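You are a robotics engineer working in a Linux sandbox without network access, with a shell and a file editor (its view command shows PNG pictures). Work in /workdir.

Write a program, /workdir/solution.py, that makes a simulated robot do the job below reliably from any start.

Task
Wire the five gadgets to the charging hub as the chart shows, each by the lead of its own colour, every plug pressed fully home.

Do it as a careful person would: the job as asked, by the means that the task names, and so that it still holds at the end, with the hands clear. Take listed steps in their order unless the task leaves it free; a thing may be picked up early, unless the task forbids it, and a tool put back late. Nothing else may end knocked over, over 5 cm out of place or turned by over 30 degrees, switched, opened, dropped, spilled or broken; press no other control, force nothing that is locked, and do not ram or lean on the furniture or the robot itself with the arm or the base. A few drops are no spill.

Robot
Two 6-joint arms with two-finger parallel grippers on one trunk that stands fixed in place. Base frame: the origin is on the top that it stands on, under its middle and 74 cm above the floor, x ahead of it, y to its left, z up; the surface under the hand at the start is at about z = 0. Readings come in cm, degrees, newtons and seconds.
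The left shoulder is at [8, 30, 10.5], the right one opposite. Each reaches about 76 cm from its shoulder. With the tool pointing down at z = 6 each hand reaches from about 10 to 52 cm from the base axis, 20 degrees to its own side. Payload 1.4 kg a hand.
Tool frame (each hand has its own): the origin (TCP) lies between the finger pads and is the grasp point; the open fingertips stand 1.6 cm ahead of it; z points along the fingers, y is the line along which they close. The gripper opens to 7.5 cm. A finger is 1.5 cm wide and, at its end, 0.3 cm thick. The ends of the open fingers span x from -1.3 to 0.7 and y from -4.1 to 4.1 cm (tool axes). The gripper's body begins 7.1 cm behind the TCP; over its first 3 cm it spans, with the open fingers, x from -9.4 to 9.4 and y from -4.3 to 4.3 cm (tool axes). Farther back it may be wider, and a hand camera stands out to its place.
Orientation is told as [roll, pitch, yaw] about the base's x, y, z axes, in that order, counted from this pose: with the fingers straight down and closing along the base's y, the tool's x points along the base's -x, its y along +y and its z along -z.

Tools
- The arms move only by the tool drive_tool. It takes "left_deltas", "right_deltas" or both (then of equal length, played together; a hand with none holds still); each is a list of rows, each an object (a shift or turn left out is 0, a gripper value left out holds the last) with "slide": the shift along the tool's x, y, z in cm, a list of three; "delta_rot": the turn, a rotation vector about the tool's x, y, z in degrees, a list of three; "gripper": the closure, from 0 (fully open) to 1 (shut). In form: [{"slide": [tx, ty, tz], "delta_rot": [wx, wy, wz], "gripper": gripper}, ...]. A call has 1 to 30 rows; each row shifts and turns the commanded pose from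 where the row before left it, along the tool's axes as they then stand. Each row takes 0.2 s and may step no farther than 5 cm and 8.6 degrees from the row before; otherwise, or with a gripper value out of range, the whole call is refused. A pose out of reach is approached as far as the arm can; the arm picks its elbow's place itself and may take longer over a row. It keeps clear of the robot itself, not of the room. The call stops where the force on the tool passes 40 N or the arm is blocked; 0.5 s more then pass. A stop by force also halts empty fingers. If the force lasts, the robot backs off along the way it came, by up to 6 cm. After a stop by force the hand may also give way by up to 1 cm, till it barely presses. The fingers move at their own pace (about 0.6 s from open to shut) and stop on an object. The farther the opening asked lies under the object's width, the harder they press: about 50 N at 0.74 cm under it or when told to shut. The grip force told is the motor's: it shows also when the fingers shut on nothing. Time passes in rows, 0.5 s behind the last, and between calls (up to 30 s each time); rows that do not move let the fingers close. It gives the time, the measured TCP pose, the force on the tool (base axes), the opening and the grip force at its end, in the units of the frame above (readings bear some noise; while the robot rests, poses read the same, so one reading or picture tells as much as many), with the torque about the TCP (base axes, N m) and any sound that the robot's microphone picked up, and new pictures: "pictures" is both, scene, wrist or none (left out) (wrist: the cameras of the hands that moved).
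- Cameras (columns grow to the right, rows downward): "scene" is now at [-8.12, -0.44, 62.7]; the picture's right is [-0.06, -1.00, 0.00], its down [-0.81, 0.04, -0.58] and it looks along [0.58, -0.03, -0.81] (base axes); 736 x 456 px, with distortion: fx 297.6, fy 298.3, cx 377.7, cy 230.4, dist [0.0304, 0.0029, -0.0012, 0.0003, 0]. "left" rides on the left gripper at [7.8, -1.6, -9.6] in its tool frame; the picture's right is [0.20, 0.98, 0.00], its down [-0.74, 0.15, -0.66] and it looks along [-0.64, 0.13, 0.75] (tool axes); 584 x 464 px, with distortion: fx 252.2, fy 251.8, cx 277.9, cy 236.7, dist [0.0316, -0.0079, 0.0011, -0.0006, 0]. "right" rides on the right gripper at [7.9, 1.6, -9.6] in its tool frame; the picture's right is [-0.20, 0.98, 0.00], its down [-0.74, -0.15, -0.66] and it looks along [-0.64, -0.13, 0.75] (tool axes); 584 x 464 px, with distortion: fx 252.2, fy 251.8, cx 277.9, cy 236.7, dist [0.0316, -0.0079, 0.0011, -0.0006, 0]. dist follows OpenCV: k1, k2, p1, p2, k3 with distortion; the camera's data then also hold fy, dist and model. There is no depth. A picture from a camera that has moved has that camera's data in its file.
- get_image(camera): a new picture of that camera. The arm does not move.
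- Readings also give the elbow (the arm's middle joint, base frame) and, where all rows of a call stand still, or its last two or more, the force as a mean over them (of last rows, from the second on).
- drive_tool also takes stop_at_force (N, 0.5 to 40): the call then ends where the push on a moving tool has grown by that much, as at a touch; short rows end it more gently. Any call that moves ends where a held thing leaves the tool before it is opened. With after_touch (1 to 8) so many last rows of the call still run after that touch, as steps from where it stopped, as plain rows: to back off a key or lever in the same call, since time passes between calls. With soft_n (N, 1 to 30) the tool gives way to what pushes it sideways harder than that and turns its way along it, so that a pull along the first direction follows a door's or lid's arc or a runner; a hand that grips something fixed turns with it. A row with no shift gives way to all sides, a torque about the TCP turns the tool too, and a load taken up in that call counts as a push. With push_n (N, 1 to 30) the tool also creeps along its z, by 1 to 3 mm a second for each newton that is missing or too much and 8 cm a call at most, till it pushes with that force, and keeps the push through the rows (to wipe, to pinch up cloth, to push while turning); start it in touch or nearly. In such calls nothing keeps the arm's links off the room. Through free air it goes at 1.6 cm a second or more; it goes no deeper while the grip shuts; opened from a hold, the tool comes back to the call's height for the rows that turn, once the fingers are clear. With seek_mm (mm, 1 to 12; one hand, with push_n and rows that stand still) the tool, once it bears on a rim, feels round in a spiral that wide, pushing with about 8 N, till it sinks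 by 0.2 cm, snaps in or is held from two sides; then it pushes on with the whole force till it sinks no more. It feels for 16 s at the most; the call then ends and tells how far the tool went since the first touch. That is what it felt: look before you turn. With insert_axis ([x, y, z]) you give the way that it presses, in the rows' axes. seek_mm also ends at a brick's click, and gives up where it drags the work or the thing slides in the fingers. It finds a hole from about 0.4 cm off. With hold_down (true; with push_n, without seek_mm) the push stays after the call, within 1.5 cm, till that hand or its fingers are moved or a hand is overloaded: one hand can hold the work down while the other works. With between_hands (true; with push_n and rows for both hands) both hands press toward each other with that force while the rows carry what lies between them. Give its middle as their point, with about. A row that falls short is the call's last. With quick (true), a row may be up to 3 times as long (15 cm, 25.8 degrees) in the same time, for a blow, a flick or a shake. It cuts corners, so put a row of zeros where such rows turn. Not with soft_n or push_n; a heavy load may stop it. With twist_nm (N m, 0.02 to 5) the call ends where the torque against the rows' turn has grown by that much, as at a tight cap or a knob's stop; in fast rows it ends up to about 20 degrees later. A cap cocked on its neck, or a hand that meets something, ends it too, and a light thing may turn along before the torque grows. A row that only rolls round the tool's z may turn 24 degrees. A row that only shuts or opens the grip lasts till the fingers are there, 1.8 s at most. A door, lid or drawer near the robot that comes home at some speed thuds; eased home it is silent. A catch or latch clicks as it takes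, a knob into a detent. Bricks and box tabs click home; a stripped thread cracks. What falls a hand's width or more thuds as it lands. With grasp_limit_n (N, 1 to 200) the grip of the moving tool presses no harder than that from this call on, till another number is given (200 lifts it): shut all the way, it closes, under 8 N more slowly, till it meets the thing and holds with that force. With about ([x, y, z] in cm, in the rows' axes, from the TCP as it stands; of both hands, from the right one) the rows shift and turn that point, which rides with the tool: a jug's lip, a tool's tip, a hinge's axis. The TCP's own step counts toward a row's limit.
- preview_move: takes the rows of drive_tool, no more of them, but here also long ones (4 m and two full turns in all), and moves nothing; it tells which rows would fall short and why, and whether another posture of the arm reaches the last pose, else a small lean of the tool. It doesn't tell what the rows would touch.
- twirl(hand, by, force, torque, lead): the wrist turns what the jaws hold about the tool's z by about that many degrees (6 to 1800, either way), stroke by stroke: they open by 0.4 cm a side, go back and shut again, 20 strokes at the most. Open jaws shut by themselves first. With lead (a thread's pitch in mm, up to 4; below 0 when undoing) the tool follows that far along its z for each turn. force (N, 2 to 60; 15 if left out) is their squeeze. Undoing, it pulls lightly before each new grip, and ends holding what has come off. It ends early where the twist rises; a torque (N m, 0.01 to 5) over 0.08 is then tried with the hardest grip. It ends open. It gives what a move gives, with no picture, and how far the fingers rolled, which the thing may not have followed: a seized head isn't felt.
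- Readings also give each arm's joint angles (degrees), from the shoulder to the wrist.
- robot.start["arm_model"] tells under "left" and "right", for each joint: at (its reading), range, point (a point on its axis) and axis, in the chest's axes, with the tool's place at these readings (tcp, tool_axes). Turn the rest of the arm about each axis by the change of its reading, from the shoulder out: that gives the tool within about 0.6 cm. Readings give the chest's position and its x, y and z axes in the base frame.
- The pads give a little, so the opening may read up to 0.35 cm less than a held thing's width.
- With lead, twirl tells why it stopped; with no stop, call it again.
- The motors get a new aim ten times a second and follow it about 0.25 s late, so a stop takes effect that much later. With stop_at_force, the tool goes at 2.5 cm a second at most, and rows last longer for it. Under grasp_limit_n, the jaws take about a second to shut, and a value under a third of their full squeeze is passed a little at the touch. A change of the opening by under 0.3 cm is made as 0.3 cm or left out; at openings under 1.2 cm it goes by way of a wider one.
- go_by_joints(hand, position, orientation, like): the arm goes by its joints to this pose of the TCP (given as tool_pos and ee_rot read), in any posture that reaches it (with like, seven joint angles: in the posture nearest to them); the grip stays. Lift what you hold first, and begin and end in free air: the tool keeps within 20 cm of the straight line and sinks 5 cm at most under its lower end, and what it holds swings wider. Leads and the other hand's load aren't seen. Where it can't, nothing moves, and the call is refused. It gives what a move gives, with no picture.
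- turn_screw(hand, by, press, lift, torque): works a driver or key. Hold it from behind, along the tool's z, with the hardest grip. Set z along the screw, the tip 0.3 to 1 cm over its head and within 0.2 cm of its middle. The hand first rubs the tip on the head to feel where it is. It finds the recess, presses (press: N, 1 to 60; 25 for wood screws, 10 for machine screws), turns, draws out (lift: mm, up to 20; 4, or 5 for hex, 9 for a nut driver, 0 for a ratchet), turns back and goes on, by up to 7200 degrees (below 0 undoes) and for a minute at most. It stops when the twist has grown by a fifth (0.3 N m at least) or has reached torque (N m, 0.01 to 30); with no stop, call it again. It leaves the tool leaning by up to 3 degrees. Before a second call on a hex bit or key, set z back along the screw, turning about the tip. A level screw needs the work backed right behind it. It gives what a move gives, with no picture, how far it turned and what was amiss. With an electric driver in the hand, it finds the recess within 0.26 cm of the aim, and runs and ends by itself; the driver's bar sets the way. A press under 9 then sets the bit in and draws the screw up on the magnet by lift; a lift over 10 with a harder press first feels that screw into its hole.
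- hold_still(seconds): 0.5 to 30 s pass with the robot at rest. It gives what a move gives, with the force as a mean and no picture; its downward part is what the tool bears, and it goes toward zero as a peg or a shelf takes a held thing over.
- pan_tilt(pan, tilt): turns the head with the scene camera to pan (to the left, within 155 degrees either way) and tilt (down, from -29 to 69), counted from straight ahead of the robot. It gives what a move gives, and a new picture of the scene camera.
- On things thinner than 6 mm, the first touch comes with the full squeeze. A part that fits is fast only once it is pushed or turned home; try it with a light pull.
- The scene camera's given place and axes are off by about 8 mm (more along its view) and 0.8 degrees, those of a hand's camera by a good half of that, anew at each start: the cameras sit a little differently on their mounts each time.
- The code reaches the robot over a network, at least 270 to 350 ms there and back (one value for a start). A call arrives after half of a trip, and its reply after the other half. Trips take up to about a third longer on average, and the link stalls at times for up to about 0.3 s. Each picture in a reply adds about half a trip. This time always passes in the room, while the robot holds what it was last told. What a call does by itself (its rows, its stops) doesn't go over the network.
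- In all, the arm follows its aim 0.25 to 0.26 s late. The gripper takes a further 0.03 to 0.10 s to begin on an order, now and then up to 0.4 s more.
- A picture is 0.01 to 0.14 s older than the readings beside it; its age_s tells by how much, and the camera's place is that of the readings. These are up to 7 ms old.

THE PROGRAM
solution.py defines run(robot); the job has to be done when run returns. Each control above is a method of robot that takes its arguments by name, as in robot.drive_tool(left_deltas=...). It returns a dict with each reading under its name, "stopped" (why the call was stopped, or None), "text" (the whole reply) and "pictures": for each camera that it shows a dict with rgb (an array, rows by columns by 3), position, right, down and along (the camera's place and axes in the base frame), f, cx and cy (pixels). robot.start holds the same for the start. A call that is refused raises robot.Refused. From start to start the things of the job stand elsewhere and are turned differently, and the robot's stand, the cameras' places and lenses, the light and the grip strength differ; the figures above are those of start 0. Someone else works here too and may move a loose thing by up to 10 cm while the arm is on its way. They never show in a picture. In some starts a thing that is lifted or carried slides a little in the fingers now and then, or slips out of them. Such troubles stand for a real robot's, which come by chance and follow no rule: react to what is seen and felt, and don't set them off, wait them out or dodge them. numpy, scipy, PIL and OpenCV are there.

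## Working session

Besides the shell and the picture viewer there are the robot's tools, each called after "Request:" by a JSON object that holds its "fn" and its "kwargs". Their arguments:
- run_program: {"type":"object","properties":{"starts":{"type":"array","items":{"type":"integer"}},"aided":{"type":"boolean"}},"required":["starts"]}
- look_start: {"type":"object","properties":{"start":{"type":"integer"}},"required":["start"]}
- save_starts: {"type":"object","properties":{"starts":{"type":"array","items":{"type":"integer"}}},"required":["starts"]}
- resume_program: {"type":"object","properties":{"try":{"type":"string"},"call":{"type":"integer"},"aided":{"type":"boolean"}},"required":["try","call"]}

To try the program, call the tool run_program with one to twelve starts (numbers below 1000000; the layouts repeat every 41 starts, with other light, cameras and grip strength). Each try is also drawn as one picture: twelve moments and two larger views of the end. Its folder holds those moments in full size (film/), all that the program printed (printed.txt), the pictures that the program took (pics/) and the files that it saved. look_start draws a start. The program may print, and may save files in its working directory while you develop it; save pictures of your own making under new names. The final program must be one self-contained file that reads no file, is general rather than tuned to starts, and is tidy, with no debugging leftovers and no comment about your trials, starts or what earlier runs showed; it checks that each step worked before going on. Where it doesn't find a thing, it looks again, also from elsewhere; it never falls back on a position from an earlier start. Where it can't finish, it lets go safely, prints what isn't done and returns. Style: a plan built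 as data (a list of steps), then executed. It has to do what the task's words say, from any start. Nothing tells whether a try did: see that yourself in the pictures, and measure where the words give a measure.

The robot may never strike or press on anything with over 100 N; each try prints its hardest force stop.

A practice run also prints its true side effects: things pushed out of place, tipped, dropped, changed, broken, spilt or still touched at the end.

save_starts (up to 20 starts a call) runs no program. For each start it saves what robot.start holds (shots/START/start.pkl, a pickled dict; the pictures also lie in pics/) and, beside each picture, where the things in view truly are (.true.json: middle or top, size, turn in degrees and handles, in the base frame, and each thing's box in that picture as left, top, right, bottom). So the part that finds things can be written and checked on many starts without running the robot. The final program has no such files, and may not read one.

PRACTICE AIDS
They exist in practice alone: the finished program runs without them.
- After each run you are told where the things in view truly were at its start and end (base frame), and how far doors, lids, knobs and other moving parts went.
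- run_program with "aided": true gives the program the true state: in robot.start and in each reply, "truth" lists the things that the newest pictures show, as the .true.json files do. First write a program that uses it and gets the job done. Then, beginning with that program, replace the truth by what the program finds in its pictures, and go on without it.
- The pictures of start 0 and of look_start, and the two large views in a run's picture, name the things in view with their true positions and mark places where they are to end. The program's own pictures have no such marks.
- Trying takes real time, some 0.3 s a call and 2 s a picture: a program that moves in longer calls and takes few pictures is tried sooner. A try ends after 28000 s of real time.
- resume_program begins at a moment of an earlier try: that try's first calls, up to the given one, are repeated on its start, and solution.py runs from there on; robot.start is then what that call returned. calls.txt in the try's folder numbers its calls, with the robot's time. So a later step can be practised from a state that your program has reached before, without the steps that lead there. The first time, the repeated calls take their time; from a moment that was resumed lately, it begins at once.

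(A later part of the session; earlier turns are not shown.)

```bash
cd /workdir && cat parts/p8a_leads.py
```

```text
# ---------------------------------------------------------------- seeing the leads

ENDS = ("hub", "gadget")
CROWDED = 0.35


def other_end(end):
    return ENDS[end == ENDS[0]]


def plug_shape(colour, end):
    return PLUGS["wide" if end == "hub" else GADGETS[colour].socket]


def plugs_in(station):
    return [station.socket(*plug)[2] + block(-4.0, 0, 2.0, -0.7, 0.7) for plug in station.plugged]


def fixed_solids(station, colour=None):
    """The hub, the gadgets and the plugs that are in.  Feet before which a plug of this colour shows are left out."""
    things = [("white", HUB, station.hub), *((name, GADGETS[name], pose) for name, pose in station.gadgets.items())]
    return [np.maximum(body_hull(body, pose), [-np.inf, -np.inf, 1.6 if colour and name in unlike(colour) else 0])
            for name, body, pose in things] + plugs_in(station)


def free_plugs(station, colour, scene):
    """The poses of a lead's loose plugs in a head view, by their ends."""
    view, hidden, shares = scene
    ends = [end for end in ENDS if (colour, end) not in station.plugged]
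    if not ends:
        return {}
    found = find_plugs(view, shares, colour, plug_shape(colour, ends[-1]), hidden | covered(view, fixed_solids(station, colour), 1),
                       (0, rail_x(station.hub)), (station.hub[1] - 52, station.wall), 0.2, 8)
    note("  plugs", colour, [(s.pose.round(1).tolist(), round(float(s.quality), 2), round(float(s.breadth), 2)) for s in found])  #DEV
    anchors = [station.socket(colour, end)[2] for end in ENDS if end not in ends]
    found = [sighting for sighting in found if sighting.quality > 0.35 and sighting.middle[1] < station.wall - 1
             and all(distance(sighting.middle, anchor) < GADGETS[colour].cord + 8 for anchor in anchors)][:len(ends)]
    if station.second_look and station.second_look[0] == colour:
        _, seemed, closer = station.second_look
        found = [replace(s, pose=closer) if distance(s.middle, seemed) < 1.3 else s for s in found]
    found.sort(key=lambda sighting: -sighting.breadth)
    if len(found) < len(ends):
        ends = ends[::-1] if found and found[0].breadth < 1.5 else ends
    if colour in station.identified:
        known_end, place = station.identified[colour]
        if any(distance(sighting.pose, place) < 1.5 and end != known_end for sighting, end in zip(found, ends)):
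            ends = ends[::-1]
    return {end: sighting.pose for end, sighting in zip(ends, found)}


def unlike(colour):
    """The colours that cannot be taken for this one: the rim of a blue thing on wood looks white."""
    return set(TINTS) - ({"blue", "white"} if colour in ("blue", "white") else {colour})


def clutter(station, colour, poses, wider=1.0):
    """How much of other things, or of the robot, shows round a plug of this colour at each of these poses."""
    view, hidden, shares = station.scene
    things = np.max([hidden.astype(np.float32), *(shares[name + " cord"] for name in TINTS if name != colour)], 0)
    beside = np.array([(x - BY_HANDLE, y, 0.3) for x in np.arange(-2.2 * wider, 2.3 * wider, 0.55)
                       for y in np.arange(-1.8 * wider, 1.9 * wider, 0.45)])
    return ramp(view.sample(np.array([placed(beside, pose) for pose in poses]), things, outside=1).max(-1), 0.3, 0.7)


def crowding(station, colour, pose, back, breadth):
    """How much lies where the fingers would come down to take a plug or a cord this far behind a pose."""
    view, _, shares = station.scene
    things = covered(view, fixed_solids(station), 1)
    tips = covered(view, [placed(block(0, 1, 0.8, 0.3, 0.7), place) for name in GADGETS if name != colour
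                          for place in station.loose[name].values()])

    def most(colours, ys):
        grid = plane_grid(placed(np.array([-back, 0, 0.3]), pose), along(pose[2]), along(pose[2] + 90),
                          np.linspace(-1.0, 0.8, 7), np.r_[ys, -ys])
        return np.sort(view.sample(grid, np.max([tips, *(shares[name] for name in colours)], 0) * ~things), None)[-2]

    return max(0.6 * most([name + " cord" for name in unlike(colour)], np.linspace(0, breadth / 2 + 0.7, 6)),
               most(TINTS, breadth / 2 + np.array([0.65, 0.85])))


def cord_map(station, colour):
    """How plainly each pixel of the head view shows this cord; where something may hide it, it counts a little."""
    view, hidden, shares = station.scene
    crossed = np.max([shares[name + " cord"] for name in unlike(colour)], 0)
    cord = np.maximum(shares[colour + " cord"], 0.3 * crossed)
    cord[hidden | covered(view, fixed_solids(station, colour), 1)] = 0.3
    cord[covered(view, [placed(block(-2.7, 1, 2.0, 0, 1), pose) for pose in station.loose[colour].values()])] = 0
    return cord


def trace_cord(view, cord, length, starts, finish=None):
    """The likeliest course of a cord from one of these poses, toward its other end if that is known.

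    Gives a pose for every cm of its length, and whether the cord shows there.
    """
    turns = np.arange(-36, 37, 9)
    courses, scores = np.array([[[*start, 1.0]] for start in starts]), np.zeros(len(starts))
    for left in range(length)[::-1]:
        last = courses[:, -1, None]
        angles = np.radians(last[..., 2] + turns / 2)
        places = last[..., :2] + np.stack([np.cos(angles), np.sin(angles)], -1)
        shown = view.sample(np.dstack([places, np.full(angles.shape, 0.2)]), cord)
        retraced = (abs(places[:, :, None] - courses[:, None, :-4, :2]).max(-1) < 0.6).any(-1)
        steps = np.dstack([places, last[..., 2] + turns, shown]).reshape(-1, 4)
        totals = (scores[:, None] + ramp(shown, 0.1, 0.7) * (1 - 0.8 * retraced) - 0.3 * (turns / 36) ** 2).ravel()
        ranks = totals if finish is None else totals - np.maximum(np.hypot(*(steps[:, :2] - finish[:2]).T) - left - 2, 0)
        order = np.argsort(-ranks)
        firsts = np.unique(np.round(steps[order, :3] / [0.4, 0.4, 15]), axis=0, return_index=True)[1]
        keep = order[np.sort(firsts)[:250]]
        courses, scores = np.concatenate([courses[keep // len(turns)], steps[keep, None]], 1), totals[keep]
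    return courses[0, :, :3], courses[0, :, 3] > 0.35


def cord_end(station, colour, end):
    """The pose at which the cord seems to leave a plug, lying or plugged in, or None if the plug does not show."""
    if (colour, end) in station.plugged:
        _, pose, socket = station.socket(colour, end)
        view = station.scene[0]
        return np.r_[view.on_level(view.project(socket - 3.6 * along(pose[2])), 0.2)[0, :2], pose[2] + 180]
    pose = station.loose[colour].get(end)
    return None if pose is None else pose - 3.2 * along(pose[2]) + [0, 0, 180]


def trace_lead(station, colour, end="gadget"):
    """The course of a lead from this end to the other, and where it shows.  Without a plug, any stretch of it will do."""
    view, cord, length = station.scene[0], cord_map(station, colour), GADGETS[colour].cord
    start, finish = (cord_end(station, colour, name) for name in (end, other_end(end)))
    if start is not None:
        return trace_cord(view, cord, length, [start], finish)
    if finish is None:
        grid = plane_grid(0.2 * UP, along(0), along(90), np.arange(4, station.hub[0] - 5, 0.25),
                          np.arange(station.hub[1] - 42, station.wall - 2, 0.25))
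        above = view.sample(grid, cord)
        thin = cv2.blur(above, (5, 5)) - cv2.blur(above, (21, 21))
        seed = grid.reshape(-1, 3)[thin.argmax(), :2]
        course, shown = trace_cord(view, cord, length, [(*seed, heading) for heading in range(0, 360, 15)])
        finish = course[np.cumsum(shown - 0.5).argmax()] + [0, 0, 180]
    course, shown = trace_cord(view, cord, length, [finish])
    return course[::-1] + [0, 0, 180], shown[::-1]


def is_draped(station, colour):
    """Whether a good part of a lead lies on or behind the hub or the gadgets."""
    view, course = station.scene[0], trace_lead(station, colour)[0]
    behind = view.sample(course[None] * [1, 1, 0], covered(view, fixed_solids(station)).astype(np.float32))
    return behind.sum() > 9


def is_arched(station, colour):
    """Whether a lead arches over the router.  Only on that white top can a cord be made out."""
    view = station.scene[0]
    top = view.rgb[covered(view, [placed(top_of(GADGETS["white"].solids[0]) * [0.85, 0.85, 1], station.gadgets["white"])])]
    if colour == "white" or not len(top):
        return False
    tinged = tint_share(top / (np.median(top, 0) + 1), np.divide(TINTS[colour], TINTS["white"])) > 0.2
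    if tinged.any(): note("arched", colour, tinged.sum())  #DEV
    return tinged.sum() > 8 and is_draped(station, colour)


def is_crossed(station, colour):
    """Whether another lead lies over or under this one."""
    def line(name):
        plugs = [pose - back * along(pose[2]) for pose in station.loose[name].values() for back in (0, 1, 2)]
        return np.vstack([trace_lead(station, name)[0], *plugs])[:, :2]

    others = np.vstack([line(name) for name in GADGETS if name != colour])
    return np.linalg.norm(line(colour)[:, None] - others, axis=2).min() < 0.75


def survey_plugs(station):
    station.survey()
    station.loose = {colour: free_plugs(station, colour, station.scene) for colour in GADGETS}


# ---------------------------------------------------------------- taking plugs and cords

PLUG_TILT = 42
HOVER = 6.5
CARRY = 3.5
STAND_OFF = 6.5
LOOK_RISE = 5.5  # from this far above its socket, the face shows below the fingers
BY_HANDLE = 1.35  # how far behind the front of its handle a plug is taken
CORD_OPENING = 2.0
CORD_GRIP = 0.18  # the full squeeze would sink a cord into the pads, where it is not felt and may cling
CORD_TILTS = (0, 20, PLUG_TILT)  # upright fingers have most of their pads on a cord


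def plug_hold(heading=0, tilt=PLUG_TILT, lean=0, back=BY_HANDLE):
    """The tool's pose in a lying plug's frame, with the fingertips on the table on either side of it."""
    axes = rx(lean) @ aim(heading, tilt)
    return -back * along(0) - 0.75 * along(heading) + 0.012 * abs(lean) * UP - axes @ FINGER_HEEL, axes


def facing(socket, heading, held, gap, across=0.0, rise=0.0):
    """The tool's pose that holds the front of a plug's handle this far before a socket."""
    axes = rz(heading) @ held[1].T
    return socket + rz(heading) @ [-gap, across, rise] - axes @ held[0], axes


def held_as_planned(shape, tilt=PLUG_TILT):
    place, axes = plug_hold(0, tilt)
    return (shape.height / 2 * UP - place) @ axes, axes.T


def viewpoint(arm, socket, heading, held):
    """A pose before a socket with the plug's nose down, so that the hand's camera sees it against the table."""
    far = ramp(distance(socket, arm_base(arm.hand)), 54, 59)
    position, axes = facing(socket, heading, (held[0], held[1] @ ry(-18)), STAND_OFF, 0, 0.5)
    return position + 4 * far * along(bearing(arm_base(arm.hand) - socket)), axes


def can_take(arm, pose, hold, room, slack=0):
    return arm.reaches([tool_at(pose + [0, 0, twist], hold, rise) for twist in {-slack, slack} for rise in (0, HOVER)],
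                       room, 0.2, 3.0)


def arms_for_socket(station, colour, end):
    _, pose, socket = station.socket(colour, end)
    held = held_as_planned(plug_shape(colour, end))
    poses = [facing(socket, pose[2], held, gap, 0, rise) for gap, rise in ((0.5, 0), (STAND_OFF, 0), (STAND_OFF, LOOK_RISE))]
    return [arm for arm in sorted(station.arms, key=lambda arm: distance(arm_base(arm.hand), socket))
            if arm.reaches(poses + [viewpoint(arm, socket, pose[2], held)], station.room(), -0.3, 2.0)]


def look_closely(station, arm, colour, shape, pose):
    """Checks with the hand's camera that a plug still lies there, and gives its pose more exactly."""
    view, hidden = arm.look()
    middle = placed(np.array([-BY_HANDLE, 0, 0]), pose)
    shares = colour_shares(view, middle, 14)
    found = find_plugs(view, shares, colour, shape, hidden | covered(view, fixed_solids(station, colour)),
                       (middle[0] - 4.5, middle[0] + 4.5), (middle[1] - 4.5, middle[1] + 4.5), 0.1, 3)
    note("close look", pose, [(np.round(s.pose - pose, 2).tolist(), round(float(s.quality), 2), round(float(s.breadth), 2)) for s in found])  #DEV
    twins = [place for place in station.loose[colour].values() if distance(place, pose) > 0.5]
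    found = [sighting for sighting in found if sighting.quality > (0.3 if distance(sighting.middle, middle) < 1.5 else 0.7)
             and all(distance(sighting.pose, place) > 1.5 for place in twins)]
    for sighting in found:
        if distance(sighting.middle, middle) < 1.5 and abs(wrap(sighting.pose[2] - pose[2])) < 25:
            # The hand's slanting view is sure across its line of sight; along it, the head's steep one is better.
            sight_line = along(bearing(middle - view.position))
            return sighting.pose - 0.75 * np.clip((sighting.pose - pose) @ sight_line, -0.8, 0.8) * sight_line
    if found and not station.second_look:
        station.second_look = colour, middle, min(found, key=lambda sighting: distance(sighting.middle, middle)).pose
        raise Trouble(f"the {colour} plug lies otherwise than it seemed")
    handle = covered(view, [placed(plug_solids(shape)[0], pose)]) & ~hidden
    note("  colour there", handle.sum(), shares[colour][handle].mean() if handle.any() else None)  #DEV
    if handle.sum() > 50 and shares[colour][handle].mean() < 0.2:
        raise Trouble(f"the {colour} plug is no longer where it was")
    return pose


def was_missed(station, colour, pose):
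    return any(name == colour and distance(place, pose) < 0.8 for name, place in station.misses)


def pinch(arm, pose, hold, width, opening=0.0):
    """Feels for the table with the fingertips on either side of something so wide and closes them toward this opening."""
    arm.settle(*tool_at(pose, hold, 1.6), within=0.12, step=2.0)
    if arm.pose[0][2] > tool_at(pose, hold, 2.4)[0][2]:
        raise Trouble("something holds the hand up")
    for depth in (0.35, 0.7, 1.05):
        arm.move(*tool_at(pose, hold, -depth), push=(0 * UP, FINGER_HEEL), step=0.7)
        if arm.pose[0][2] > tool_at(pose, hold, 0.27 - depth)[0][2]:
            break
    if abs(hold[1][2, 1]) > 0.05:  # a leaning hand stands on one finger and has to sink as it closes
        arm.move(*tool_at(pose, hold, -depth - 0.25), push=(0 * UP, FINGER_HEEL), opening=width + 0.4, still=3)
    arm.station.second_look = None
    note("down", arm.pose[0] - tool_at(pose, hold)[0], arm.force)  #DEV
    arm.grip(opening)
    note("width", arm.opening, width)  #DEV


def take_plug(station, arm, colour, end, pose, hold):
    """Looks at a lying plug from close by and grips it.  Gives False if it stands on edge between the fingers."""
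    shape, other = plug_shape(colour, end), other_end(end)
    arm.travel(arm.model.joints(*tool_at(pose, hold, HOVER)), station.room(), opening=shape.width + 1.5, look=True)
    seen = look_closely(station, arm, colour, shape, pose)
< truncated lines 279-384 >
... sine, (y * cosine - x * sine) * (1 if end == "hub" else -1)


def would_kink(station, colour, end, pose):
    """Whether the first plug of a lead would be pushed back along its own cord or drawn across the other strand."""
    forward, outward = way_to_socket(station, colour, end, pose)
    return outward < (7 if -forward > 0.45 * GADGETS[colour].cord else -5)


def in_the_lane(station, colour, end, poses):
    """How far the second plug lies in the way of the first one's cord, which would come to lie over it."""
    x, y = abs(station.socket(colour, end)[2] - poses).T[:2]
    return np.maximum(7 - y, 0) * ramp(x, 18, 12)


def lies_well(station, colour, end):
    """Whether a loose lead can be plugged in as it lies, with this end first."""
    plugs = station.loose[colour]
    if len(plugs) < len(ENDS) or any(crowding(station, colour, pose, BY_HANDLE, 2.0) > CROWDED for pose in plugs.values()):
        return False
    second = plugs[other_end(end)]
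    return station.on_top == colour or (any(grips(station, second, BY_HANDLE)) and in_the_lane(station, colour, end, second) < 3
                                        and not would_kink(station, colour, end, plugs[end]) and not is_crossed(station, colour))


def hanging_path(arm, hold, stops):
    """The joint path of a hand that holds a cord, through stops (x, y, heading, height).  Up high it may lean outward."""
    path = []
    for a, b in zip(stops, stops[1:]):
        for stop in np.linspace(a, b, int(np.linalg.norm((b - a) / [2, 2, 6, 2])) + 2)[1:]:
            position, axes = tool_at(stop, hold, stop[3])
            spot = stop[[0, 1, 3]]
            leans = (turn(-lean * along(bearing(spot - arm_base(arm.hand)) + 90)) for lean in np.arange(0, min(6 + 3 * spot[2], 60), 3))
            joints = (arm.model.joints(spot + lean @ (position - spot), lean @ axes) for lean in leans)
            path.append(next((q for q in joints if q is not None), None))
            if path[-1] is None or len(path) > 1 and abs(path[-1] - path[-2]).max() > 30:
                return None
    return path


def lay_out_goals(station, colour, end, plugs, frame, spot):
    """Poses for a hairpin's frame with both plugs on bare table and the first one near its socket, the best first."""
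    socket = station.socket(colour, end)[2]
    goals = np.array(list(itertools.product(np.arange(station.hub[0] - 11, 16, -2.5), socket[1] + np.arange(-15, 31, 2.5),
                                            np.arange(-30, 121, 15))))
    first, second, bend = (riding(pose, frame, goals) for pose in (plugs[end], plugs[other_end(end)], spot))
    forward, outward = way_to_socket(station, colour, end, first)
    cost = (0.12 * np.hypot(forward, outward) + 0.15 * np.maximum(-forward, 0) + 0.5 * np.maximum(3 - 0.3 * forward - outward, 0)
            + 0.02 * abs(wrap(first[:, 2])) + 0.1 * np.maximum(station.hub[0] - 16 - goals[:, 0], 0)
            + 0.05 * np.hypot(*way_to_socket(station, colour, other_end(end), second))
            + 0.3 * np.maximum(station.hub[1] - 48 - bend[:, 1], 0) + 0.3 * np.maximum(13 - bend[:, 0], 0)
            + 4 * clutter(station, colour, bend) + 0.6 * in_the_lane(station, colour, end, second))
    for poses in (first, second):
        cost += 6 * clutter(station, colour, poses) + 3 * clutter(station, colour, poses, 1.6)
    middles = np.c_[(goals[:, :2] + bend[:, :2]) / 2, np.zeros((len(goals), 2))]
    roomy = (Room.gaps(middles, [TRUNK, *ARM_BASES]).min(1) > 4) & (np.maximum(first, second)[:, 1] < station.wall - 6)
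    order = [k for k in np.argsort(cost) if roomy[k]]
    return zip(cost[order], goals[order], first[order], second[order], bend[order])


def plan_lay_out(station, colour, end):
    """The arm, the hold, the spot on the bend, the path and the bend's last pose for laying a lead out.  Or None."""
    spots, plugs, frame = hairpin(station, colour)
    room, height = station.room(floor=-5), LAYING[0][1] * (GADGETS[colour].cord / 2 + 2)
    takers = {name: arms_for_socket(station, colour, name) for name in ENDS}

    def takeable(name, pose):
        return any(can_take(arm, pose, plug_hold(), room, 12) for arm in takers[name])

    best, lowest = None, 28
    for tilt, (rank, spot) in itertools.product(CORD_TILTS, enumerate(spots)):
        handicap = 0.12 * tilt + 0.7 * rank
        lifts = [(arm, hold, hanging_path(arm, hold, [np.r_[spot, 0], np.r_[spot, height]]))
                 for arm, hold in (grips(station, spot, 0, tilts=(tilt,)) if handicap + 3 < lowest else ())]
        lifts = [(arm, hold, path) for arm, hold, path in lifts if arm.is_clear(path, room, 0.2, CORD_OPENING)]
        for cost, goal, first, second, bend in lay_out_goals(station, colour, end, plugs, frame, spot) if lifts else ():
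            if handicap + cost > lowest:
                break
            usable = [lift for lift in lifts if can_take(lift[0], bend, lift[1], room)]
            if not usable or not takeable(end, first):
                continue
            cost += handicap + 4 * (not takeable(other_end(end), second))
            bend[2] = spot[2] + wrap(bend[2] - spot[2])
            stroke = (distance(goal, bend) + 2.5) * along(goal[2])
            stops = [np.r_[spot, height], *(np.r_[bend + (1 - back) * stroke, rise * height / LAYING[0][1]] for back, rise in LAYING)]
            for arm, hold, lift in usable if cost < lowest else ():
                path = hanging_path(arm, hold, stops)
                if arm.is_clear(path, room, 0.2, CORD_OPENING):
                    best, lowest = (arm, hold, spot, lift + path, bend), cost
                    station.predicted = {end: first, other_end(end): second}, cost  #DEV
                    break
    return best


def lay_out(station, colour, end):
    """Lifts a lead by its bend and lays it on top of the others, with this end handy to its socket.  Gives False if no arm can."""
    plan = plan_lay_out(station, colour, end)
    if plan:
        arm, hold, spot, path, bend = plan
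        note("LAY", colour, end, spot, arm.hand, round(float(tilt_of(hold[1]))), *station.predicted)  #DEV
        take_cord(station, arm, colour, spot, hold)
        arm.follow(path, step=1.5)
        set_down(arm, bend, hold, CORD_OPENING)
        station.on_top = colour
    return bool(plan)


# ---------------------------------------------------------------- shifting one plug

TRAIL = 12.0  # a cord this far behind its plug hardly follows when the plug is shifted


def relay_goals(station, colour, end, pose, headings, stretch):
    """Poses at which a plug may be laid down, the best first: on the way to its socket, or with the cord drawn out.

    Each comes with the angle through which the trailing cord would like to turn the plug.
    """
    socket, other = station.socket(colour, end)[2], other_end(end)
    goals = np.array(list(itertools.product(np.arange(station.hub[0] - 12, 11, -3), pose[1] + np.arange(-36, 37, 3), headings)))
    goals = goals[goals[:, 1] > station.hub[1] - 44]
    drawn = goals - pose + TRAIL * along(pose[2])
    strains = wrap(bearing(drawn.T) - goals[:, 2])
    cost = (0.6 * np.hypot(*(goals - pose).T[:2]) + 0.4 * np.hypot(*(goals - socket).T[:2]) + 0.05 * abs(goals[:, 2])
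            + 0.001 * strains ** 2 + 0.5 * np.maximum(TRAIL - np.hypot(*drawn.T[:2]), 0) + 30 * clutter(station, colour, goals))
    if (colour, other) in station.plugged:
        away = goals - station.socket(colour, other)[2]
        spare = 0.9 * GADGETS[colour].cord - np.hypot(*away.T[:2])
        cost += 3 * np.maximum(-spare, 0) + 4 * np.maximum(spare + 7 - 0.9 * GADGETS[colour].cord, 0)
        cost += stretch * (2 * abs(spare) + 0.2 * abs(wrap(goals[:, 2] - bearing(away.T))))
    elif other in station.loose[colour]:
        cost += 4 * np.maximum(6 - np.hypot(*(goals - station.loose[colour][other]).T[:2]), 0)
    order = np.argsort(cost)[:1500]
    return zip(goals[order], strains[order])


def plan_relay(station, colour, end, pose, holds, stretch=False, part_way=False):
    """A way to lay a plug where an arm that reaches its socket can take it from behind, or just part of the way round.  Or None."""
    room, takers = station.room(floor=-5), arms_for_socket(station, colour, end)
    headings = pose[2] - np.sign(pose[2]) * np.array([55, 70, 85]) if part_way else np.arange(-105, 106, 15)
    for goal, strain in relay_goals(station, colour, end, pose, headings, stretch) if holds else ():
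        behind = goal - 5 * along(goal[2])
        if part_way or any(can_take(arm, goal + [0, 0, 0.55 * strain], plug_hold(), room, 8 + 0.25 * abs(strain)) for arm in takers):
            for arm, hold in holds:
                if can_take(arm, goal, hold, room) and can_take(arm, behind, hold, room):
                    if arm.level_route(tool_at(pose, hold, CARRY), tool_at(behind, hold, 2), room, 2.0, (0,)):
                        return arm, hold, behind, goal
    return None


def lay_down(station, colour, end, arm, hold, behind, goal):
    """Carries a gripped plug to its goal, coming from behind so that the lead lies straight."""
    carry_plug(station, arm, tool_at(behind, hold, 2))
    arm.move(*tool_at(goal, hold, 1.2), step=1.5)
    set_down(arm, goal, hold, plug_shape(colour, end).width + 1.8)


def relay(station, colour, end, pose, leans, part_way=False):
    """Lays a plug down anew, clear of other things and pointing toward the sockets.  Gives False if no arm can."""
    holds = list(itertools.islice(grips(station, pose, BY_HANDLE, leans), 8))
    plan = plan_relay(station, colour, end, pose, holds, part_way=part_way)
    if plan:
        note("RELAY", colour, end, pose, plan[3], plan[0].hand, plan[1][0], plan[1][1][:, 2])  #DEV
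        take_plug(station, plan[0], colour, end, pose, plan[1])
        lay_down(station, colour, end, *plan)
    return bool(plan)


def pulls(station, colour, end, pose, spot):
    """Shifts of a spot on the cord that would bring the plug at this pose into the open, the best first."""
    shifts = np.array([length * along(heading) for length in (6, 10, 14) for heading in range(0, 360, 20)])
    if (colour, other_end(end)) in station.plugged:
        anchor = station.socket(colour, other_end(end))[2]
        slack = max(0.95 * GADGETS[colour].cord - distance(spot, pose), distance(spot, anchor))
        shifts = shifts[np.hypot(*(spot + shifts - anchor).T[:2]) < slack]
    places = pose + shifts
    cost = (np.maximum(abs(places[:, 0] - station.hub[0] + 18) - 4, 0) + 0.25 * abs(places[:, 1] - station.socket(colour, end)[2][1])
            + 1.5 * np.maximum(shifts @ along(spot[2]) + 3, 0) + 10 * clutter(station, colour, places))
    return shifts[np.argsort(cost)][:8]


def draw_cord(station, colour, end, pose, spots):
    """Draws the part of a lead at this pose into the open by one of these spots on its cord.  Gives False if no arm can."""
    room = station.room(floor=-5)
    for spot in (spot for spot in spots if is_free(station, colour, spot)):
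        holds = list(grips(station, spot, 0, tilts=CORD_TILTS))
        for shift, (arm, hold) in itertools.product(pulls(station, colour, end, pose, spot) if holds else (), holds):
            path = arm.straight(tool_at(spot + shift, hold, 1.2), tool_at(spot, hold, 1.2))
            if arm.is_clear(path, room, 0.2, 1.0) and can_take(arm, spot + shift, hold, room):
                note("TUG", colour, end, pose, spot, shift, arm.hand, hold[1][:, 2])  #DEV
                take_cord(station, arm, colour, spot, hold)
                arm.follow(path, step=1.0)
                set_down(arm, spot + shift, hold, CORD_OPENING)
                return True
    return False


def tug(station, colour, end):
    """Draws a plug that cannot be seen or gripped into the open by its cord.  Gives False if no arm can."""
    course, shown = trace_lead(station, colour, end)
    course += [0, 0, 180]
    pose = station.loose[colour].get(end, course[0] + 3.2 * along(course[0, 2]))
    if (colour, other_end(end)) in station.plugged:  # a pull on that strand would drag what it is plugged into
        anchored = trace_lead(station, colour, other_end(end))[0][:len(course) // 3]
        shown &= np.linalg.norm(course[:, None, :2] - anchored[:, :2], axis=2).min(1) > 1.5
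    return draw_cord(station, colour, end, pose, course[2:-5][shown[2:-5]][:20])


def clear_way(station, boxes):
    """Draws a loose lead out of these boxes on the table.  Gives False if there is none that can be."""
    for colour in GADGETS:
        for end, pose in station.loose[colour].items():
            course, shown = trace_lead(station, colour, end)
            lead = np.vstack([pose, pose - 2 * along(pose[2]), course[shown] + [0, 0, 180]])
            gaps = Room.gaps(np.c_[lead[:, :2], np.zeros((len(lead), 2))], boxes).min(1)
            worst = np.argmax(gaps < 0.4)
            if gaps[worst] < 0.4 and draw_cord(station, colour, end, lead[worst], lead[max(worst, 4):][:20]):
                return True
    return False


def draw_off(station, colour):
    """Lifts a plug round the thing that its lead is caught on and lays the lead along the table.  Gives False if no arm can."""
    room = station.room(floor=-5)
    for end, pose in station.loose[colour].items():
        course = trace_lead(station, colour, end)[0]
        snag, far_end = course[course[:, 0].argmax()], course[-1]
        halfway, wide = (pose + far_end + 2 * snag) / 4, 8 * along(bearing(course[0] - far_end))
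        side = np.sign(far_end[1] - snag[1])
        holds = list(grips(station, pose, BY_HANDLE))
        for top, ahead, back, heading, (arm, hold) in itertools.product((42, 32), (14, 8, 20), (20, 24), (pose[2], 85 * side), holds):
            goal = np.array([station.hub[0] - back, far_end[1] + side * ahead, 85 * side])
            stops = [np.r_[pose, 0], np.r_[pose, 12]] + [
                np.r_[min(x, rail_x(station.hub)), y, heading, share * top]
                for (x, y, _), share in ((halfway + wide, 0.6), (snag, 0.72), (halfway - wide, 1))]
            if can_take(arm, goal, hold, room):
                path = hanging_path(arm, hold, [*stops, np.r_[goal - 16 * along(goal[2]), top], np.r_[goal, CARRY]])
                if arm.is_clear(path, room, 0.2, 2.0):
                    note("DRAW OFF", colour, end, pose, snag, far_end, goal, arm.hand, top, hold[1][:, 2])  #DEV
                    take_plug(station, arm, colour, end, pose, hold)
                    arm.follow(path, step=1.0)
                    set_down(arm, goal, hold, plug_shape(colour, end).width + 1.5)
                    return True
    return False


def is_begun(station, colour):
    return any((colour, end) in station.plugged for end in ENDS)


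def free_leads(station):
    """Draws off the leads that are caught round the hub or a gadget."""
    for colour in GADGETS:
        for _ in range(3):
            if is_begun(station, colour) or not is_draped(station, colour) or is_arched(station, colour) or not draw_off(station, colour):
                break
            survey_plugs(station)
```

```bash
cd /workdir && cat parts/p6_station.py parts/p7_gadgets.py
```

```text
# ---------------------------------------------------------------- the robot and what it knows

# Calibration poses: (swing from the hub's bearing, reach, height, heading against the swing, tilt).
TOUR = [(0, 26, 27, 0, 30), (-25, 32, 23, 35, 28), (0, 38, 23, 0, 22), (20, 33, 23, -35, 28), (10, 26, 20, -15, 35),
        (18, 24, 11, -45, 38), (0, 23, 9, 0, 42), (0, 23, 14, 0, 12), (-22, 24, 11, 45, 38), (-12, 28, 21, -15, 35),
        (8, 30, 31, 15, 48)]


class Station:
    def __init__(self, robot):
        self.robot, self.reply = robot, robot.start
        self.arms = [Arm(self, hand) for hand in SIDE]
        self.head = HeadModel()
        self.snaps, self.pops = 0, 0  # how often a plug was heard to go home and to come loose
        self.hub, self.wall, self.ports = None, None, None
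        self.gadgets = {}  # colour -> pose
        self.measured = set()  # the gadgets whose pose was read off their lettering
        self.pushes = dict.fromkeys(GADGETS, 0)  # how often each was pushed against the rail
        self.plugged = []  # (colour, end), where the end is "hub" or "gadget"
        self.identified = {}  # colour -> (end, place) of a plug that the fingers have told from the other by its width
        self.misses = []  # (a lead's colour or a gadget's name, place) where a hand has failed to find it
        self.on_top = None  # the lead that was laid out last
        self.second_look = None  # (colour, where the head saw it, its pose from close by) of a plug on which the cameras differ
        self.loose = {}  # colour -> end -> pose of the plugs that lie on the table
        self.scene = None

    def call(self, name, **arguments):
        try:
            self.reply = getattr(self.robot, name)(**arguments)
        except self.robot.Refused as refusal:
            raise Trouble(f"the robot refused {name}: {refusal}") from refusal
        heard = " ".join(re.findall(r"heard: (.*)", self.reply["text"]))
        self.snaps, self.pops = self.snaps + heard.count("snap"), self.pops + heard.count("pop")
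        return self.reply

    def other(self, arm):
        return self.arms[arm is self.arms[0]]

    def room(self, without=(), grow=0.0, **options):
        """The obstacles as they stand now, but for the gadgets of these colours."""
        rail = rail_x(self.hub)
        boxes = [box_round(HUB, self.hub, grow),
                 (rail + 0.5, self.hub[1], 0, 0.5 + grow, 50, RAIL_HEIGHT + grow),
                 (rail + 29, self.hub[1], 0, 5, 150, 100)]
        boxes += [(rail + front + 10, self.hub[1] - 4, 0, 10 + grow, 23 + grow, top) for front, top in ((4, 14), (9, 24), (14, 42))]
        boxes += [box_round(GADGETS[colour], pose, grow) for colour, pose in self.gadgets.items() if colour not in without]
        return Room(tuple(boxes), self.wall - grow, **options)

    def head_view(self, pan, tilt):
        picture = self.call("pan_tilt", pan=float(pan), tilt=float(tilt))["pictures"]["scene"]
        return View(picture, self.head.camera(picture))

    def pan_to_hub(self):
        return bearing([self.hub[0] - 4, self.hub[1] - 4])

    def fold_arms(self):
        """Lifts both hands straight out from between the things and parks them."""
        for arm in self.arms:
            arm.drive([arm.q + [0, -20, 5, 0, 0, 0], READY])
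            arm.fold()

    def find_hub(self):
        for pan in (self.reply["head pan, tilt"][0], 15, 45, -15):
            view = self.head_view(pan, 55)
            shares = colour_shares(view, view.on_level(view.lens[:2, 2], 0)[0], 30)
            self.hub = find_body(view, evidence(shares, "dark"), HUB, (35, 60), (-25, 65))
            if self.hub is not None:
                shift, fit = face_shift([(view, np.zeros(view.rgb.shape[:2], bool))], HUB_TOP, self.hub, 7, 7)
                self.hub += shift * (fit > 0.5)
                self.wall = find_wall(view, shares, self.hub)
                return
        raise Trouble("the hub is nowhere to be seen")

    def read_chart(self):
        for swing, tilt in ((0, 30), (-12, 22), (12, 35)):
            view = self.head_view(self.pan_to_hub() + swing, tilt)
            self.ports = read_chart(view, colour_shares(view, self.hub, 30), self.hub)
            if self.ports:
                return
        raise Trouble("the chart cannot be read")

    def look_round(self, swing=0, tilt=55):
        """A head view, the pixels that the robot hides in it, and its colours."""
        view = self.head_view(self.pan_to_hub() + swing, tilt)
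        robot = [drum(5, 0, 12), *(solid for arm in self.arms for solid in arm.solids(arm.q, arm.opening))]
        return view, covered(view, robot, 1), colour_shares(view, self.hub - [15, 0, 0], 25)

    def survey(self):
        """Parks the arms and finds the gadgets with the head camera."""
        for arm in self.arms:
            arm.park(self.room())
        snap(self)  #DEV
        for swing, tilt in ((0, 55), (-20, 48), (20, 48)):
            self.scene = view, hidden, shares = self.look_round(swing, tilt)
            found = {colour: find_gadget(view, shares, colour, self.hub) for colour in GADGETS}
            if all(pose is not None for pose in found.values()):
                break
        self.gadgets.update({colour: pose for colour, pose in found.items() if pose is not None})
        if len(self.gadgets) < len(GADGETS):
            raise Trouble("a gadget is nowhere to be seen")
        self.measured = set()
        for colour, pose in self.gadgets.items():
            nearer = [placed(solid, place) for other, place in self.gadgets.items() if place[0] < pose[0] - 4
                      for solid in GADGETS[other].solids]
            body, unseen = GADGETS[colour], hidden | covered(view, nearer)
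            alike = [pose + [0, 0, by] for by in (-90, 90) if body.depth == body.width and abs(pose[2] + by) < 70]
            pose, fit = max((locate(view, unseen, body, guess) for guess in (pose, *alike)), key=lambda found: found[1])
            note("  gadget", colour, pose, round(fit, 2), self.gadgets[colour] - pose)  #DEV
            if fit > 0.45:
                self.gadgets[colour] = pose
                self.measured.add(colour)
            elif fit > 0.3:  # enough to tell the face from a blank side
                self.gadgets[colour][2] += 90 * round((pose[2] - self.gadgets[colour][2]) / 90)

    def calibrate(self):
        """Shows each hand's camera the scene from many postures and fits the arms' errors to the pictures."""
        self.survey()
        room = self.room(grow=2.5, floor=2.5)
        pictures = [self.head_view(self.pan_to_hub() + swing, tilt).picture for swing, tilt in ((-20, 57), (0, 35), (15, 55))]
        shots = [(self.head, picture, picture) for picture in pictures]
        for arm in self.arms:
            toward = np.clip(bearing(self.hub - arm_base(arm.hand)), -48, 48)
            for swing, reach, height, heading, tilt in TOUR:
                place = arm_base(arm.hand) * [1, 1, 0] + reach * along(toward + swing)
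                goals = [arm.model.joints(place + (height + rise) * UP, aim(toward + swing + heading, tilt))
                         for rise in (0, 5, 10)]
                goals = [q for q in goals if q is not None and room.clearance(arm, q, OPENING) > 1.5]
                if goals:
                    arm.travel(goals[0], room, look=True)
                    shots.append((arm.model, arm.q, arm.look()[0].picture))
            arm.park(room)
        agreeing = calibrate(shots)
        note("calibrated", agreeing, *(m.errors for m in (self.head, *(a.model for a in self.arms))))  #DEV
        for arm in self.arms:
            if sum(count > 40 for count, shot in zip(agreeing, shots) if shot[0] is arm.model) < 5:
                raise Trouble(f"too few pictures of the {arm.hand} hand agree")
        views = [View(picture, model.camera(at)) for model, at, picture in shots]
        looks = [(view, np.zeros(view.rgb.shape[:2], bool)) for view in views if view.position[2] > 22]
        shift, fit = face_shift(looks, HUB_TOP, self.hub, 7, 7)
        note("hub", self.hub + shift, shift, fit)  #DEV
        if fit < 0.25:
            raise Trouble("the hub's lettering cannot be made out")
        self.hub, self.wall = self.hub + shift, self.wall + shift[1]

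    def let_go(self):
        """Sets down whatever a hand holds and lifts the hand clear."""
        for arm in self.arms:
            if not arm.parked and self.hub is not None:
                with contextlib.suppress(Trouble):
                    arm.let_go(self.room(floor=-5))

    def socket(self, colour, end):
        """The body that takes this end of a lead, its pose, and the socket's place."""
        if end == "hub":
            body, pose, offset = HUB, self.hub, PORT_OFFSETS[self.ports[colour]]
        else:
            body, pose, offset = GADGETS[colour], self.gadgets[colour], 0
        return body, pose, placed(np.array([-body.depth / 2, offset, SOCKET_HEIGHT]), pose)


# ---------------------------------------------------------------- standing the gadgets against the rail

# From the hub outward on either side: each gadget, and how far from the hub's middle it may stand.
ROWS = {1: (("blue", 20.0), ("red", 30.5)), -1: (("white", 21.0), ("yellow", 30.5), ("green", 40.5))}
# How each may be taken: the thickness between the fingers, the height of the TCP, the hand's headings and its tilts.
FROM_ABOVE = (90, -90), (0, 15, 30, 42)
FROM_ROUND = (0, 15, -15, 30, -30, 45, -45, 60, -60, 75, -75, 90, -90), (65,)
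HOLDS = {"red": [(6.0, 6.4, *FROM_ABOVE)],
         "white": [(6.5, 8.9, *FROM_ABOVE)],
         "blue": [(5.5, 12.9, (0,), (65, 50)), (0.7, 13.3, *FROM_ABOVE)],  # its handle, by the ends or by the sides
         "yellow": [(6.2, 7.4, *FROM_ROUND)],
         "green": [(6.6, 7.4, *FROM_ROUND)]}
FARTHEST_SOCKET = 73.4  # to the side
LIFT = 1.8
PUSH_TILT = 45
FINGER_FRONT = np.array([-1.3, 0, 1.6])
FINGER_HEEL = np.array([0.7, 0, 1.6])


def face_middle(body, pose):
    return placed(np.array([-body.depth / 2, 0, 0]), pose)


def squared_y(body, pose):
    """Where a gadget comes to stand when a push on its face has turned it square."""
    return 0.7 * face_middle(body, pose)[1] + 0.3 * pose[1]


def slots(station):
    """A place at the rail for each gadget: within reach of its lead and of an arm, and as near as can be to where it stands."""
    places = {}
    for side, row in ROWS.items():
        edge = HUB.width / 2 + HUB_TAB
        too_far = max(side * station.hub[1] + row[-1][1] - FARTHEST_SOCKET, 0)
        for colour, farthest in row:
            body = GADGETS[colour]
            out = side * (squared_y(body, station.gadgets[colour]) - station.hub[1])
            out = max(min(out, farthest - too_far), edge + 0.7 + body.width / 2)
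            places[colour] = np.array([rail_x(station.hub) - body.depth / 2, station.hub[1] + side * out, 0])
            edge = out + body.width / 2
    return places


def stands_at(station, colour, slot, leeway=1.0):
    """Whether a gadget stands in its slot.  Once it has been pushed there, that counts for more than the head's measure."""
    leeway += 0.6 * min(station.pushes[colour], 2)
    return (abs(station.gadgets[colour] - slot) < leeway * np.array([0.5, 0.8, 2.5])).all()


def outline_points(body, pose, heights=(0, 5.8)):
    corners = body_hull(body, pose)[[0, 2, 6, 4]]
    return np.vstack([np.linspace(a, b, 5, endpoint=False) + z * UP
                      for a, b in zip(corners, np.roll(corners, -1, 0)) for z in heights])


def room_for(station, colour, pose):
    """The gap that a gadget would have to the other gadgets and the hub at this pose."""
    points = outline_points(GADGETS[colour], pose)
    hub = (*station.hub, HUB.depth / 2, HUB.width / 2 + HUB_TAB + 0.2, HUB.height)
    return Room.gaps(np.c_[points, np.zeros(len(points))], (hub, *station.room(without=[colour]).boxes[2:])).min()


def tool_at(pose, hold, rise=0.0):
    """The tool's pose for a hold, which is given in the frame of a thing at this pose."""
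    return placed(hold[0], pose) + rise * UP, rz(pose[2]) @ hold[1]


def drawn_back(pose, by):
    return pose[0] - by * pose[1][:, 2], pose[1]


def gadget_holds(colour):
    for thickness, height, headings, tilts in HOLDS[colour]:
        for tilt, heading in itertools.product(tilts, headings):
            yield (height * UP - (0.008 if colour == "blue" else 0.015) * tilt * along(heading), aim(heading, tilt)), thickness


def way_out(arm, pose, room, opening):
    """The nearest pose, back from a grip and maybe with the wrist eased, at which the open hand is clear of the room."""
    for by, ease in itertools.product((5, 7, 9, 11), (0, 10, 20)):
        place, axes = drawn_back(pose, by)
        clear = place, turn(-ease * along(bearing(place - arm_base(arm.hand)) + 90)) @ axes
        if arm.reaches([clear], room, 0.8, opening):
            return clear
    return None


def plan_carry(station, colour, goal):
    """How a gadget can be carried to a goal: the arm, the hold, its thickness, the first and last pose and the path.  Or None."""
    pose, body, room = station.gadgets[colour], GADGETS[colour], station.room(without=[colour])
    for (hold, thickness), arm in itertools.product(gadget_holds(colour), station.arms):
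        opening = min(OPENING, thickness + 3)
        if not arm.reaches([drawn_back(tool_at(place, hold), by) for place in (pose, goal) for by in (0, 3)], room, 0.3, opening):
            continue
        ends = [way_out(arm, tool_at(place, hold), replace(room, boxes=(*room.boxes, box_round(body, place))), opening)
                for place in (pose, goal)]
        if all(ends):
            points = (outline_points(body, (0, 0, 0), (0, 5.8, min(body.height, 12))) - hold[0]) @ hold[1]
            loaded = replace(room, load=tuple(np.c_[points, np.zeros(len(points))]))
            path = arm.level_route(tool_at(pose, hold, LIFT), tool_at(goal, hold, LIFT), loaded, thickness, (0, RAIL_HEIGHT))
            if path:
                return arm, hold, thickness, *ends, path
    return None


def check_gadget(station, arm, colour):
    """Makes sure with the hand's camera that a gadget still stands there; gives its place as seen."""
    pose = station.gadgets[colour]
    view, hidden = arm.look()
    others = [(HUB, station.hub), *((GADGETS[name], place) for name, place in station.gadgets.items())]
    nearer = [body_hull(body, place) for body, place in others if distance(place, view.position) < distance(pose, view.position) - 3]
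    hidden = hidden | covered(view, nearer + [rail_solid(station.hub, 1.0)] * bool(pose[0] > rail_x(station.hub)))
    values = evidence(colour_shares(view, pose, 20), colour) * ~hidden
    outline, solids = Outline(view, values), GADGETS[colour].solids
    if colour == "white" and view.position[2] > 14:  # in the shade, a white side takes on the table's colour
        solids = [top_of(solid) for solid in solids]
    seen = (covered(view, [placed(solid, pose) for solid in solids]) & ~hidden).sum() + 1
    place, share = best_fit(lambda p: sum(outline.total(placed(solid, (*p, pose[2]))) for solid in solids) / seen
                            - 0.05 * distance(p, pose) ** 2, pose[:2], (0.7, 0.7))
    note("check_gadget", colour, place - pose[:2], round(share, 2), seen)  #DEV
    if seen < 500 or share > 0.25 and distance(place, pose) < 1.8:
        return np.array([*place, pose[2]])
    if was_missed(station, GADGETS[colour].name, pose):  # the head has looked again and still sees it there
        return pose
    station.misses.append((GADGETS[colour].name, pose))
    raise Trouble(f"the {GADGETS[colour].name} is no longer where it was")


def carry_gadget(station, colour, goal, arm, hold, thickness, before, after, path):
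    pose, opening = station.gadgets[colour], min(OPENING, thickness + 3)
    taken = tool_at(pose, hold)
    arm.travel(arm.model.joints(*before), station.room(), opening=opening, look=True)
    seen = check_gadget(station, arm, colour)
    if colour not in station.measured:
        across = taken[1][:, 1]
        taken = taken[0] + across * ((seen - pose) @ across), taken[1]
    arm.settle(*drawn_back(taken, 3), within=0.15, step=1.5)
    arm.move(*taken, step=1.0)
    arm.grip(0)
    note("gadget width", arm.opening, arm.pose[0] - taken[0])  #DEV
    if abs(arm.opening - thickness) > 0.6:
        raise Trouble(f"the {GADGETS[colour].name} was missed")
    middle = (5 * UP - hold[0]) @ hold[1]
    weight = 3.0
    for _ in range(3):
        arm.move(taken[0] + LIFT * UP, taken[1], push=(weight * UP, middle), step=1.0)
        weight = np.clip(arm.exerted(UP, middle), 0, 14)
        note("weight", weight, arm.pose[0] - taken[0])  #DEV
    arm.follow(path, push=(weight * UP, middle), step=1.5)
    if arm.opening < thickness - 0.6:
        raise Trouble(f"the {GADGETS[colour].name} has slipped")
    put = tool_at(goal, hold)
    arm.move(*put, push=(0 * UP, middle), step=0.6)
    arm.grip(opening)
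    station.gadgets[colour], station.pushes[colour] = goal, 0
    arm.move(*drawn_back(put, 3), step=1.5)
    arm.move(*after, step=2.0)


def pushing_pose(x, y, rise=0.0):
    """The tool's pose with the front of its fingertips at this place."""
    axes = aim(0, PUSH_TILT)
    return np.array([x, y, 2.7 + rise]) - axes @ FINGER_FRONT, axes


def plan_push(station, colour, slot, leeway):
    """An arm that can push a gadget straight back into its slot, and the place to begin at, or None."""
    pose, body = station.gadgets[colour], GADGETS[colour]
    if abs(squared_y(body, pose) - slot[1]) > 0.4 * leeway ** 2 or abs(pose[2]) > 18 * leeway or pose[0] > slot[0] + 1:
        return None
    if min(room_for(station, colour, place) for place in np.linspace(pose, slot, 6)) < -0.3 * leeway ** 2:
        return None
    start = np.array([body_hull(body, pose)[:, 0].min() - 2, face_middle(body, pose)[1]])
    poses = [pushing_pose(*start - [1, 0], 5), *(pushing_pose(*place) for place in np.linspace(start, face_middle(body, slot)[:2], 4))]
    for arm in sorted(station.arms, key=lambda arm: distance(arm_base(arm.hand), slot)):
        if arm.reaches(poses, station.room(without=[colour]), 0.1, 4.5):
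            return arm, start
    return None


def push_gadget(station, colour, slot, arm, start):
    """Pushes a gadget with two fingertips till its back lies flat against the rail."""
    body = GADGETS[colour]
    x, y, _ = face_middle(body, slot)
    arm.travel(arm.model.joints(*pushing_pose(*start - [1, 0], 5)), station.room(), opening=min(body.width - 2.8, 6.5), look=True)
    check_gadget(station, arm, colour)
    arm.move(*pushing_pose(*start))
    arm.move(*pushing_pose(x, y), push=(0 * UP, FINGER_FRONT), step=0.7)
    arm.move(*pushing_pose(x, y), push=(9 * along(0), FINGER_FRONT), step=0.5, still=1)
    note("pushed", arm.pose[0] - pushing_pose(x, y)[0], arm.exerted(along(0), FINGER_FRONT))  #DEV
    station.gadgets[colour] = slot
    station.pushes[colour] += 1
    arm.follow(arm.straight(pushing_pose(x - 4, y, 1)) + [arm.model.joints(*pushing_pose(x - 5, y, 4))])


def astray(station, places):
    """The gadgets that are not in their slots.  One that has its plug counts only if it stands well out from the rail."""
    return [colour for colour, place in places.items() if not stands_at(station, colour, place)
            and ((colour, "gadget") not in station.plugged or station.gadgets[colour][0] < place[0] - 4)]


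def next_push(station, places, leeway=1.0):
    """A gadget that can be pushed into its slot, the slot and the plan.  Or None."""
    for colour in astray(station, places):
        plan = plan_push(station, colour, places[colour], leeway)
        if plan:
            return colour, places[colour], *plan
    return None


def next_carry(station, places):
    """A gadget that can be set down before its slot, the nearer the better, that goal and the plan.  Or None."""
    for gap, colour in itertools.product((1.0, 4.0, 11.0, 15.0), astray(station, places)):
        pose, goal = station.gadgets[colour], places[colour] - [gap, 0, 0]
        in_line = abs(squared_y(GADGETS[colour], pose) - goal[1]) < 0.4 and abs(pose[2]) < 4
        if room_for(station, colour, goal) > 0.2 and not (in_line and goal[0] - 5 < pose[0] < places[colour][0] + 1):
            plan = plan_carry(station, colour, goal)
            if plan:
                return colour, goal, *plan
    return None


def stand_gadgets(station, colours=tuple(GADGETS)):
    """Stands gadgets square against the rail, so that the rail takes the push of their plugs."""
    clearings, moves = 0, dict.fromkeys(GADGETS, 0)
    while max(moves.values()) < 6:
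        survey_plugs(station)
        places = {colour: place for colour, place in slots(station).items() if colour in colours}
        note("slots", places)  #DEV
        if not astray(station, places):
            return
        push = next_push(station, places)
        carry = None if push else next_carry(station, places)
        if carry:
            colour, goal = carry[:2]
            if clearings < 4 and clear_way(station, [box_round(GADGETS[colour], place) for place in (goal, places[colour])]):
                clearings += 1
                continue
            note("CARRY", colour, station.gadgets[colour], goal, carry[2].hand, carry[3][1][:, 2])  #DEV
            carry_gadget(station, *carry)
            moves[colour] += 1
        push = push or next_push(station, places, 1.0 if carry else 2.2)
        if not (push or carry):
            break
        while push:
            note("PUSH", push[0], station.gadgets[push[0]], push[1], push[2].hand)  #DEV
            push_gadget(station, *push)
            moves[push[0]] += 1
            push = next_push(station, places)
    raise Trouble("the gadgets do not stand against the rail")
```

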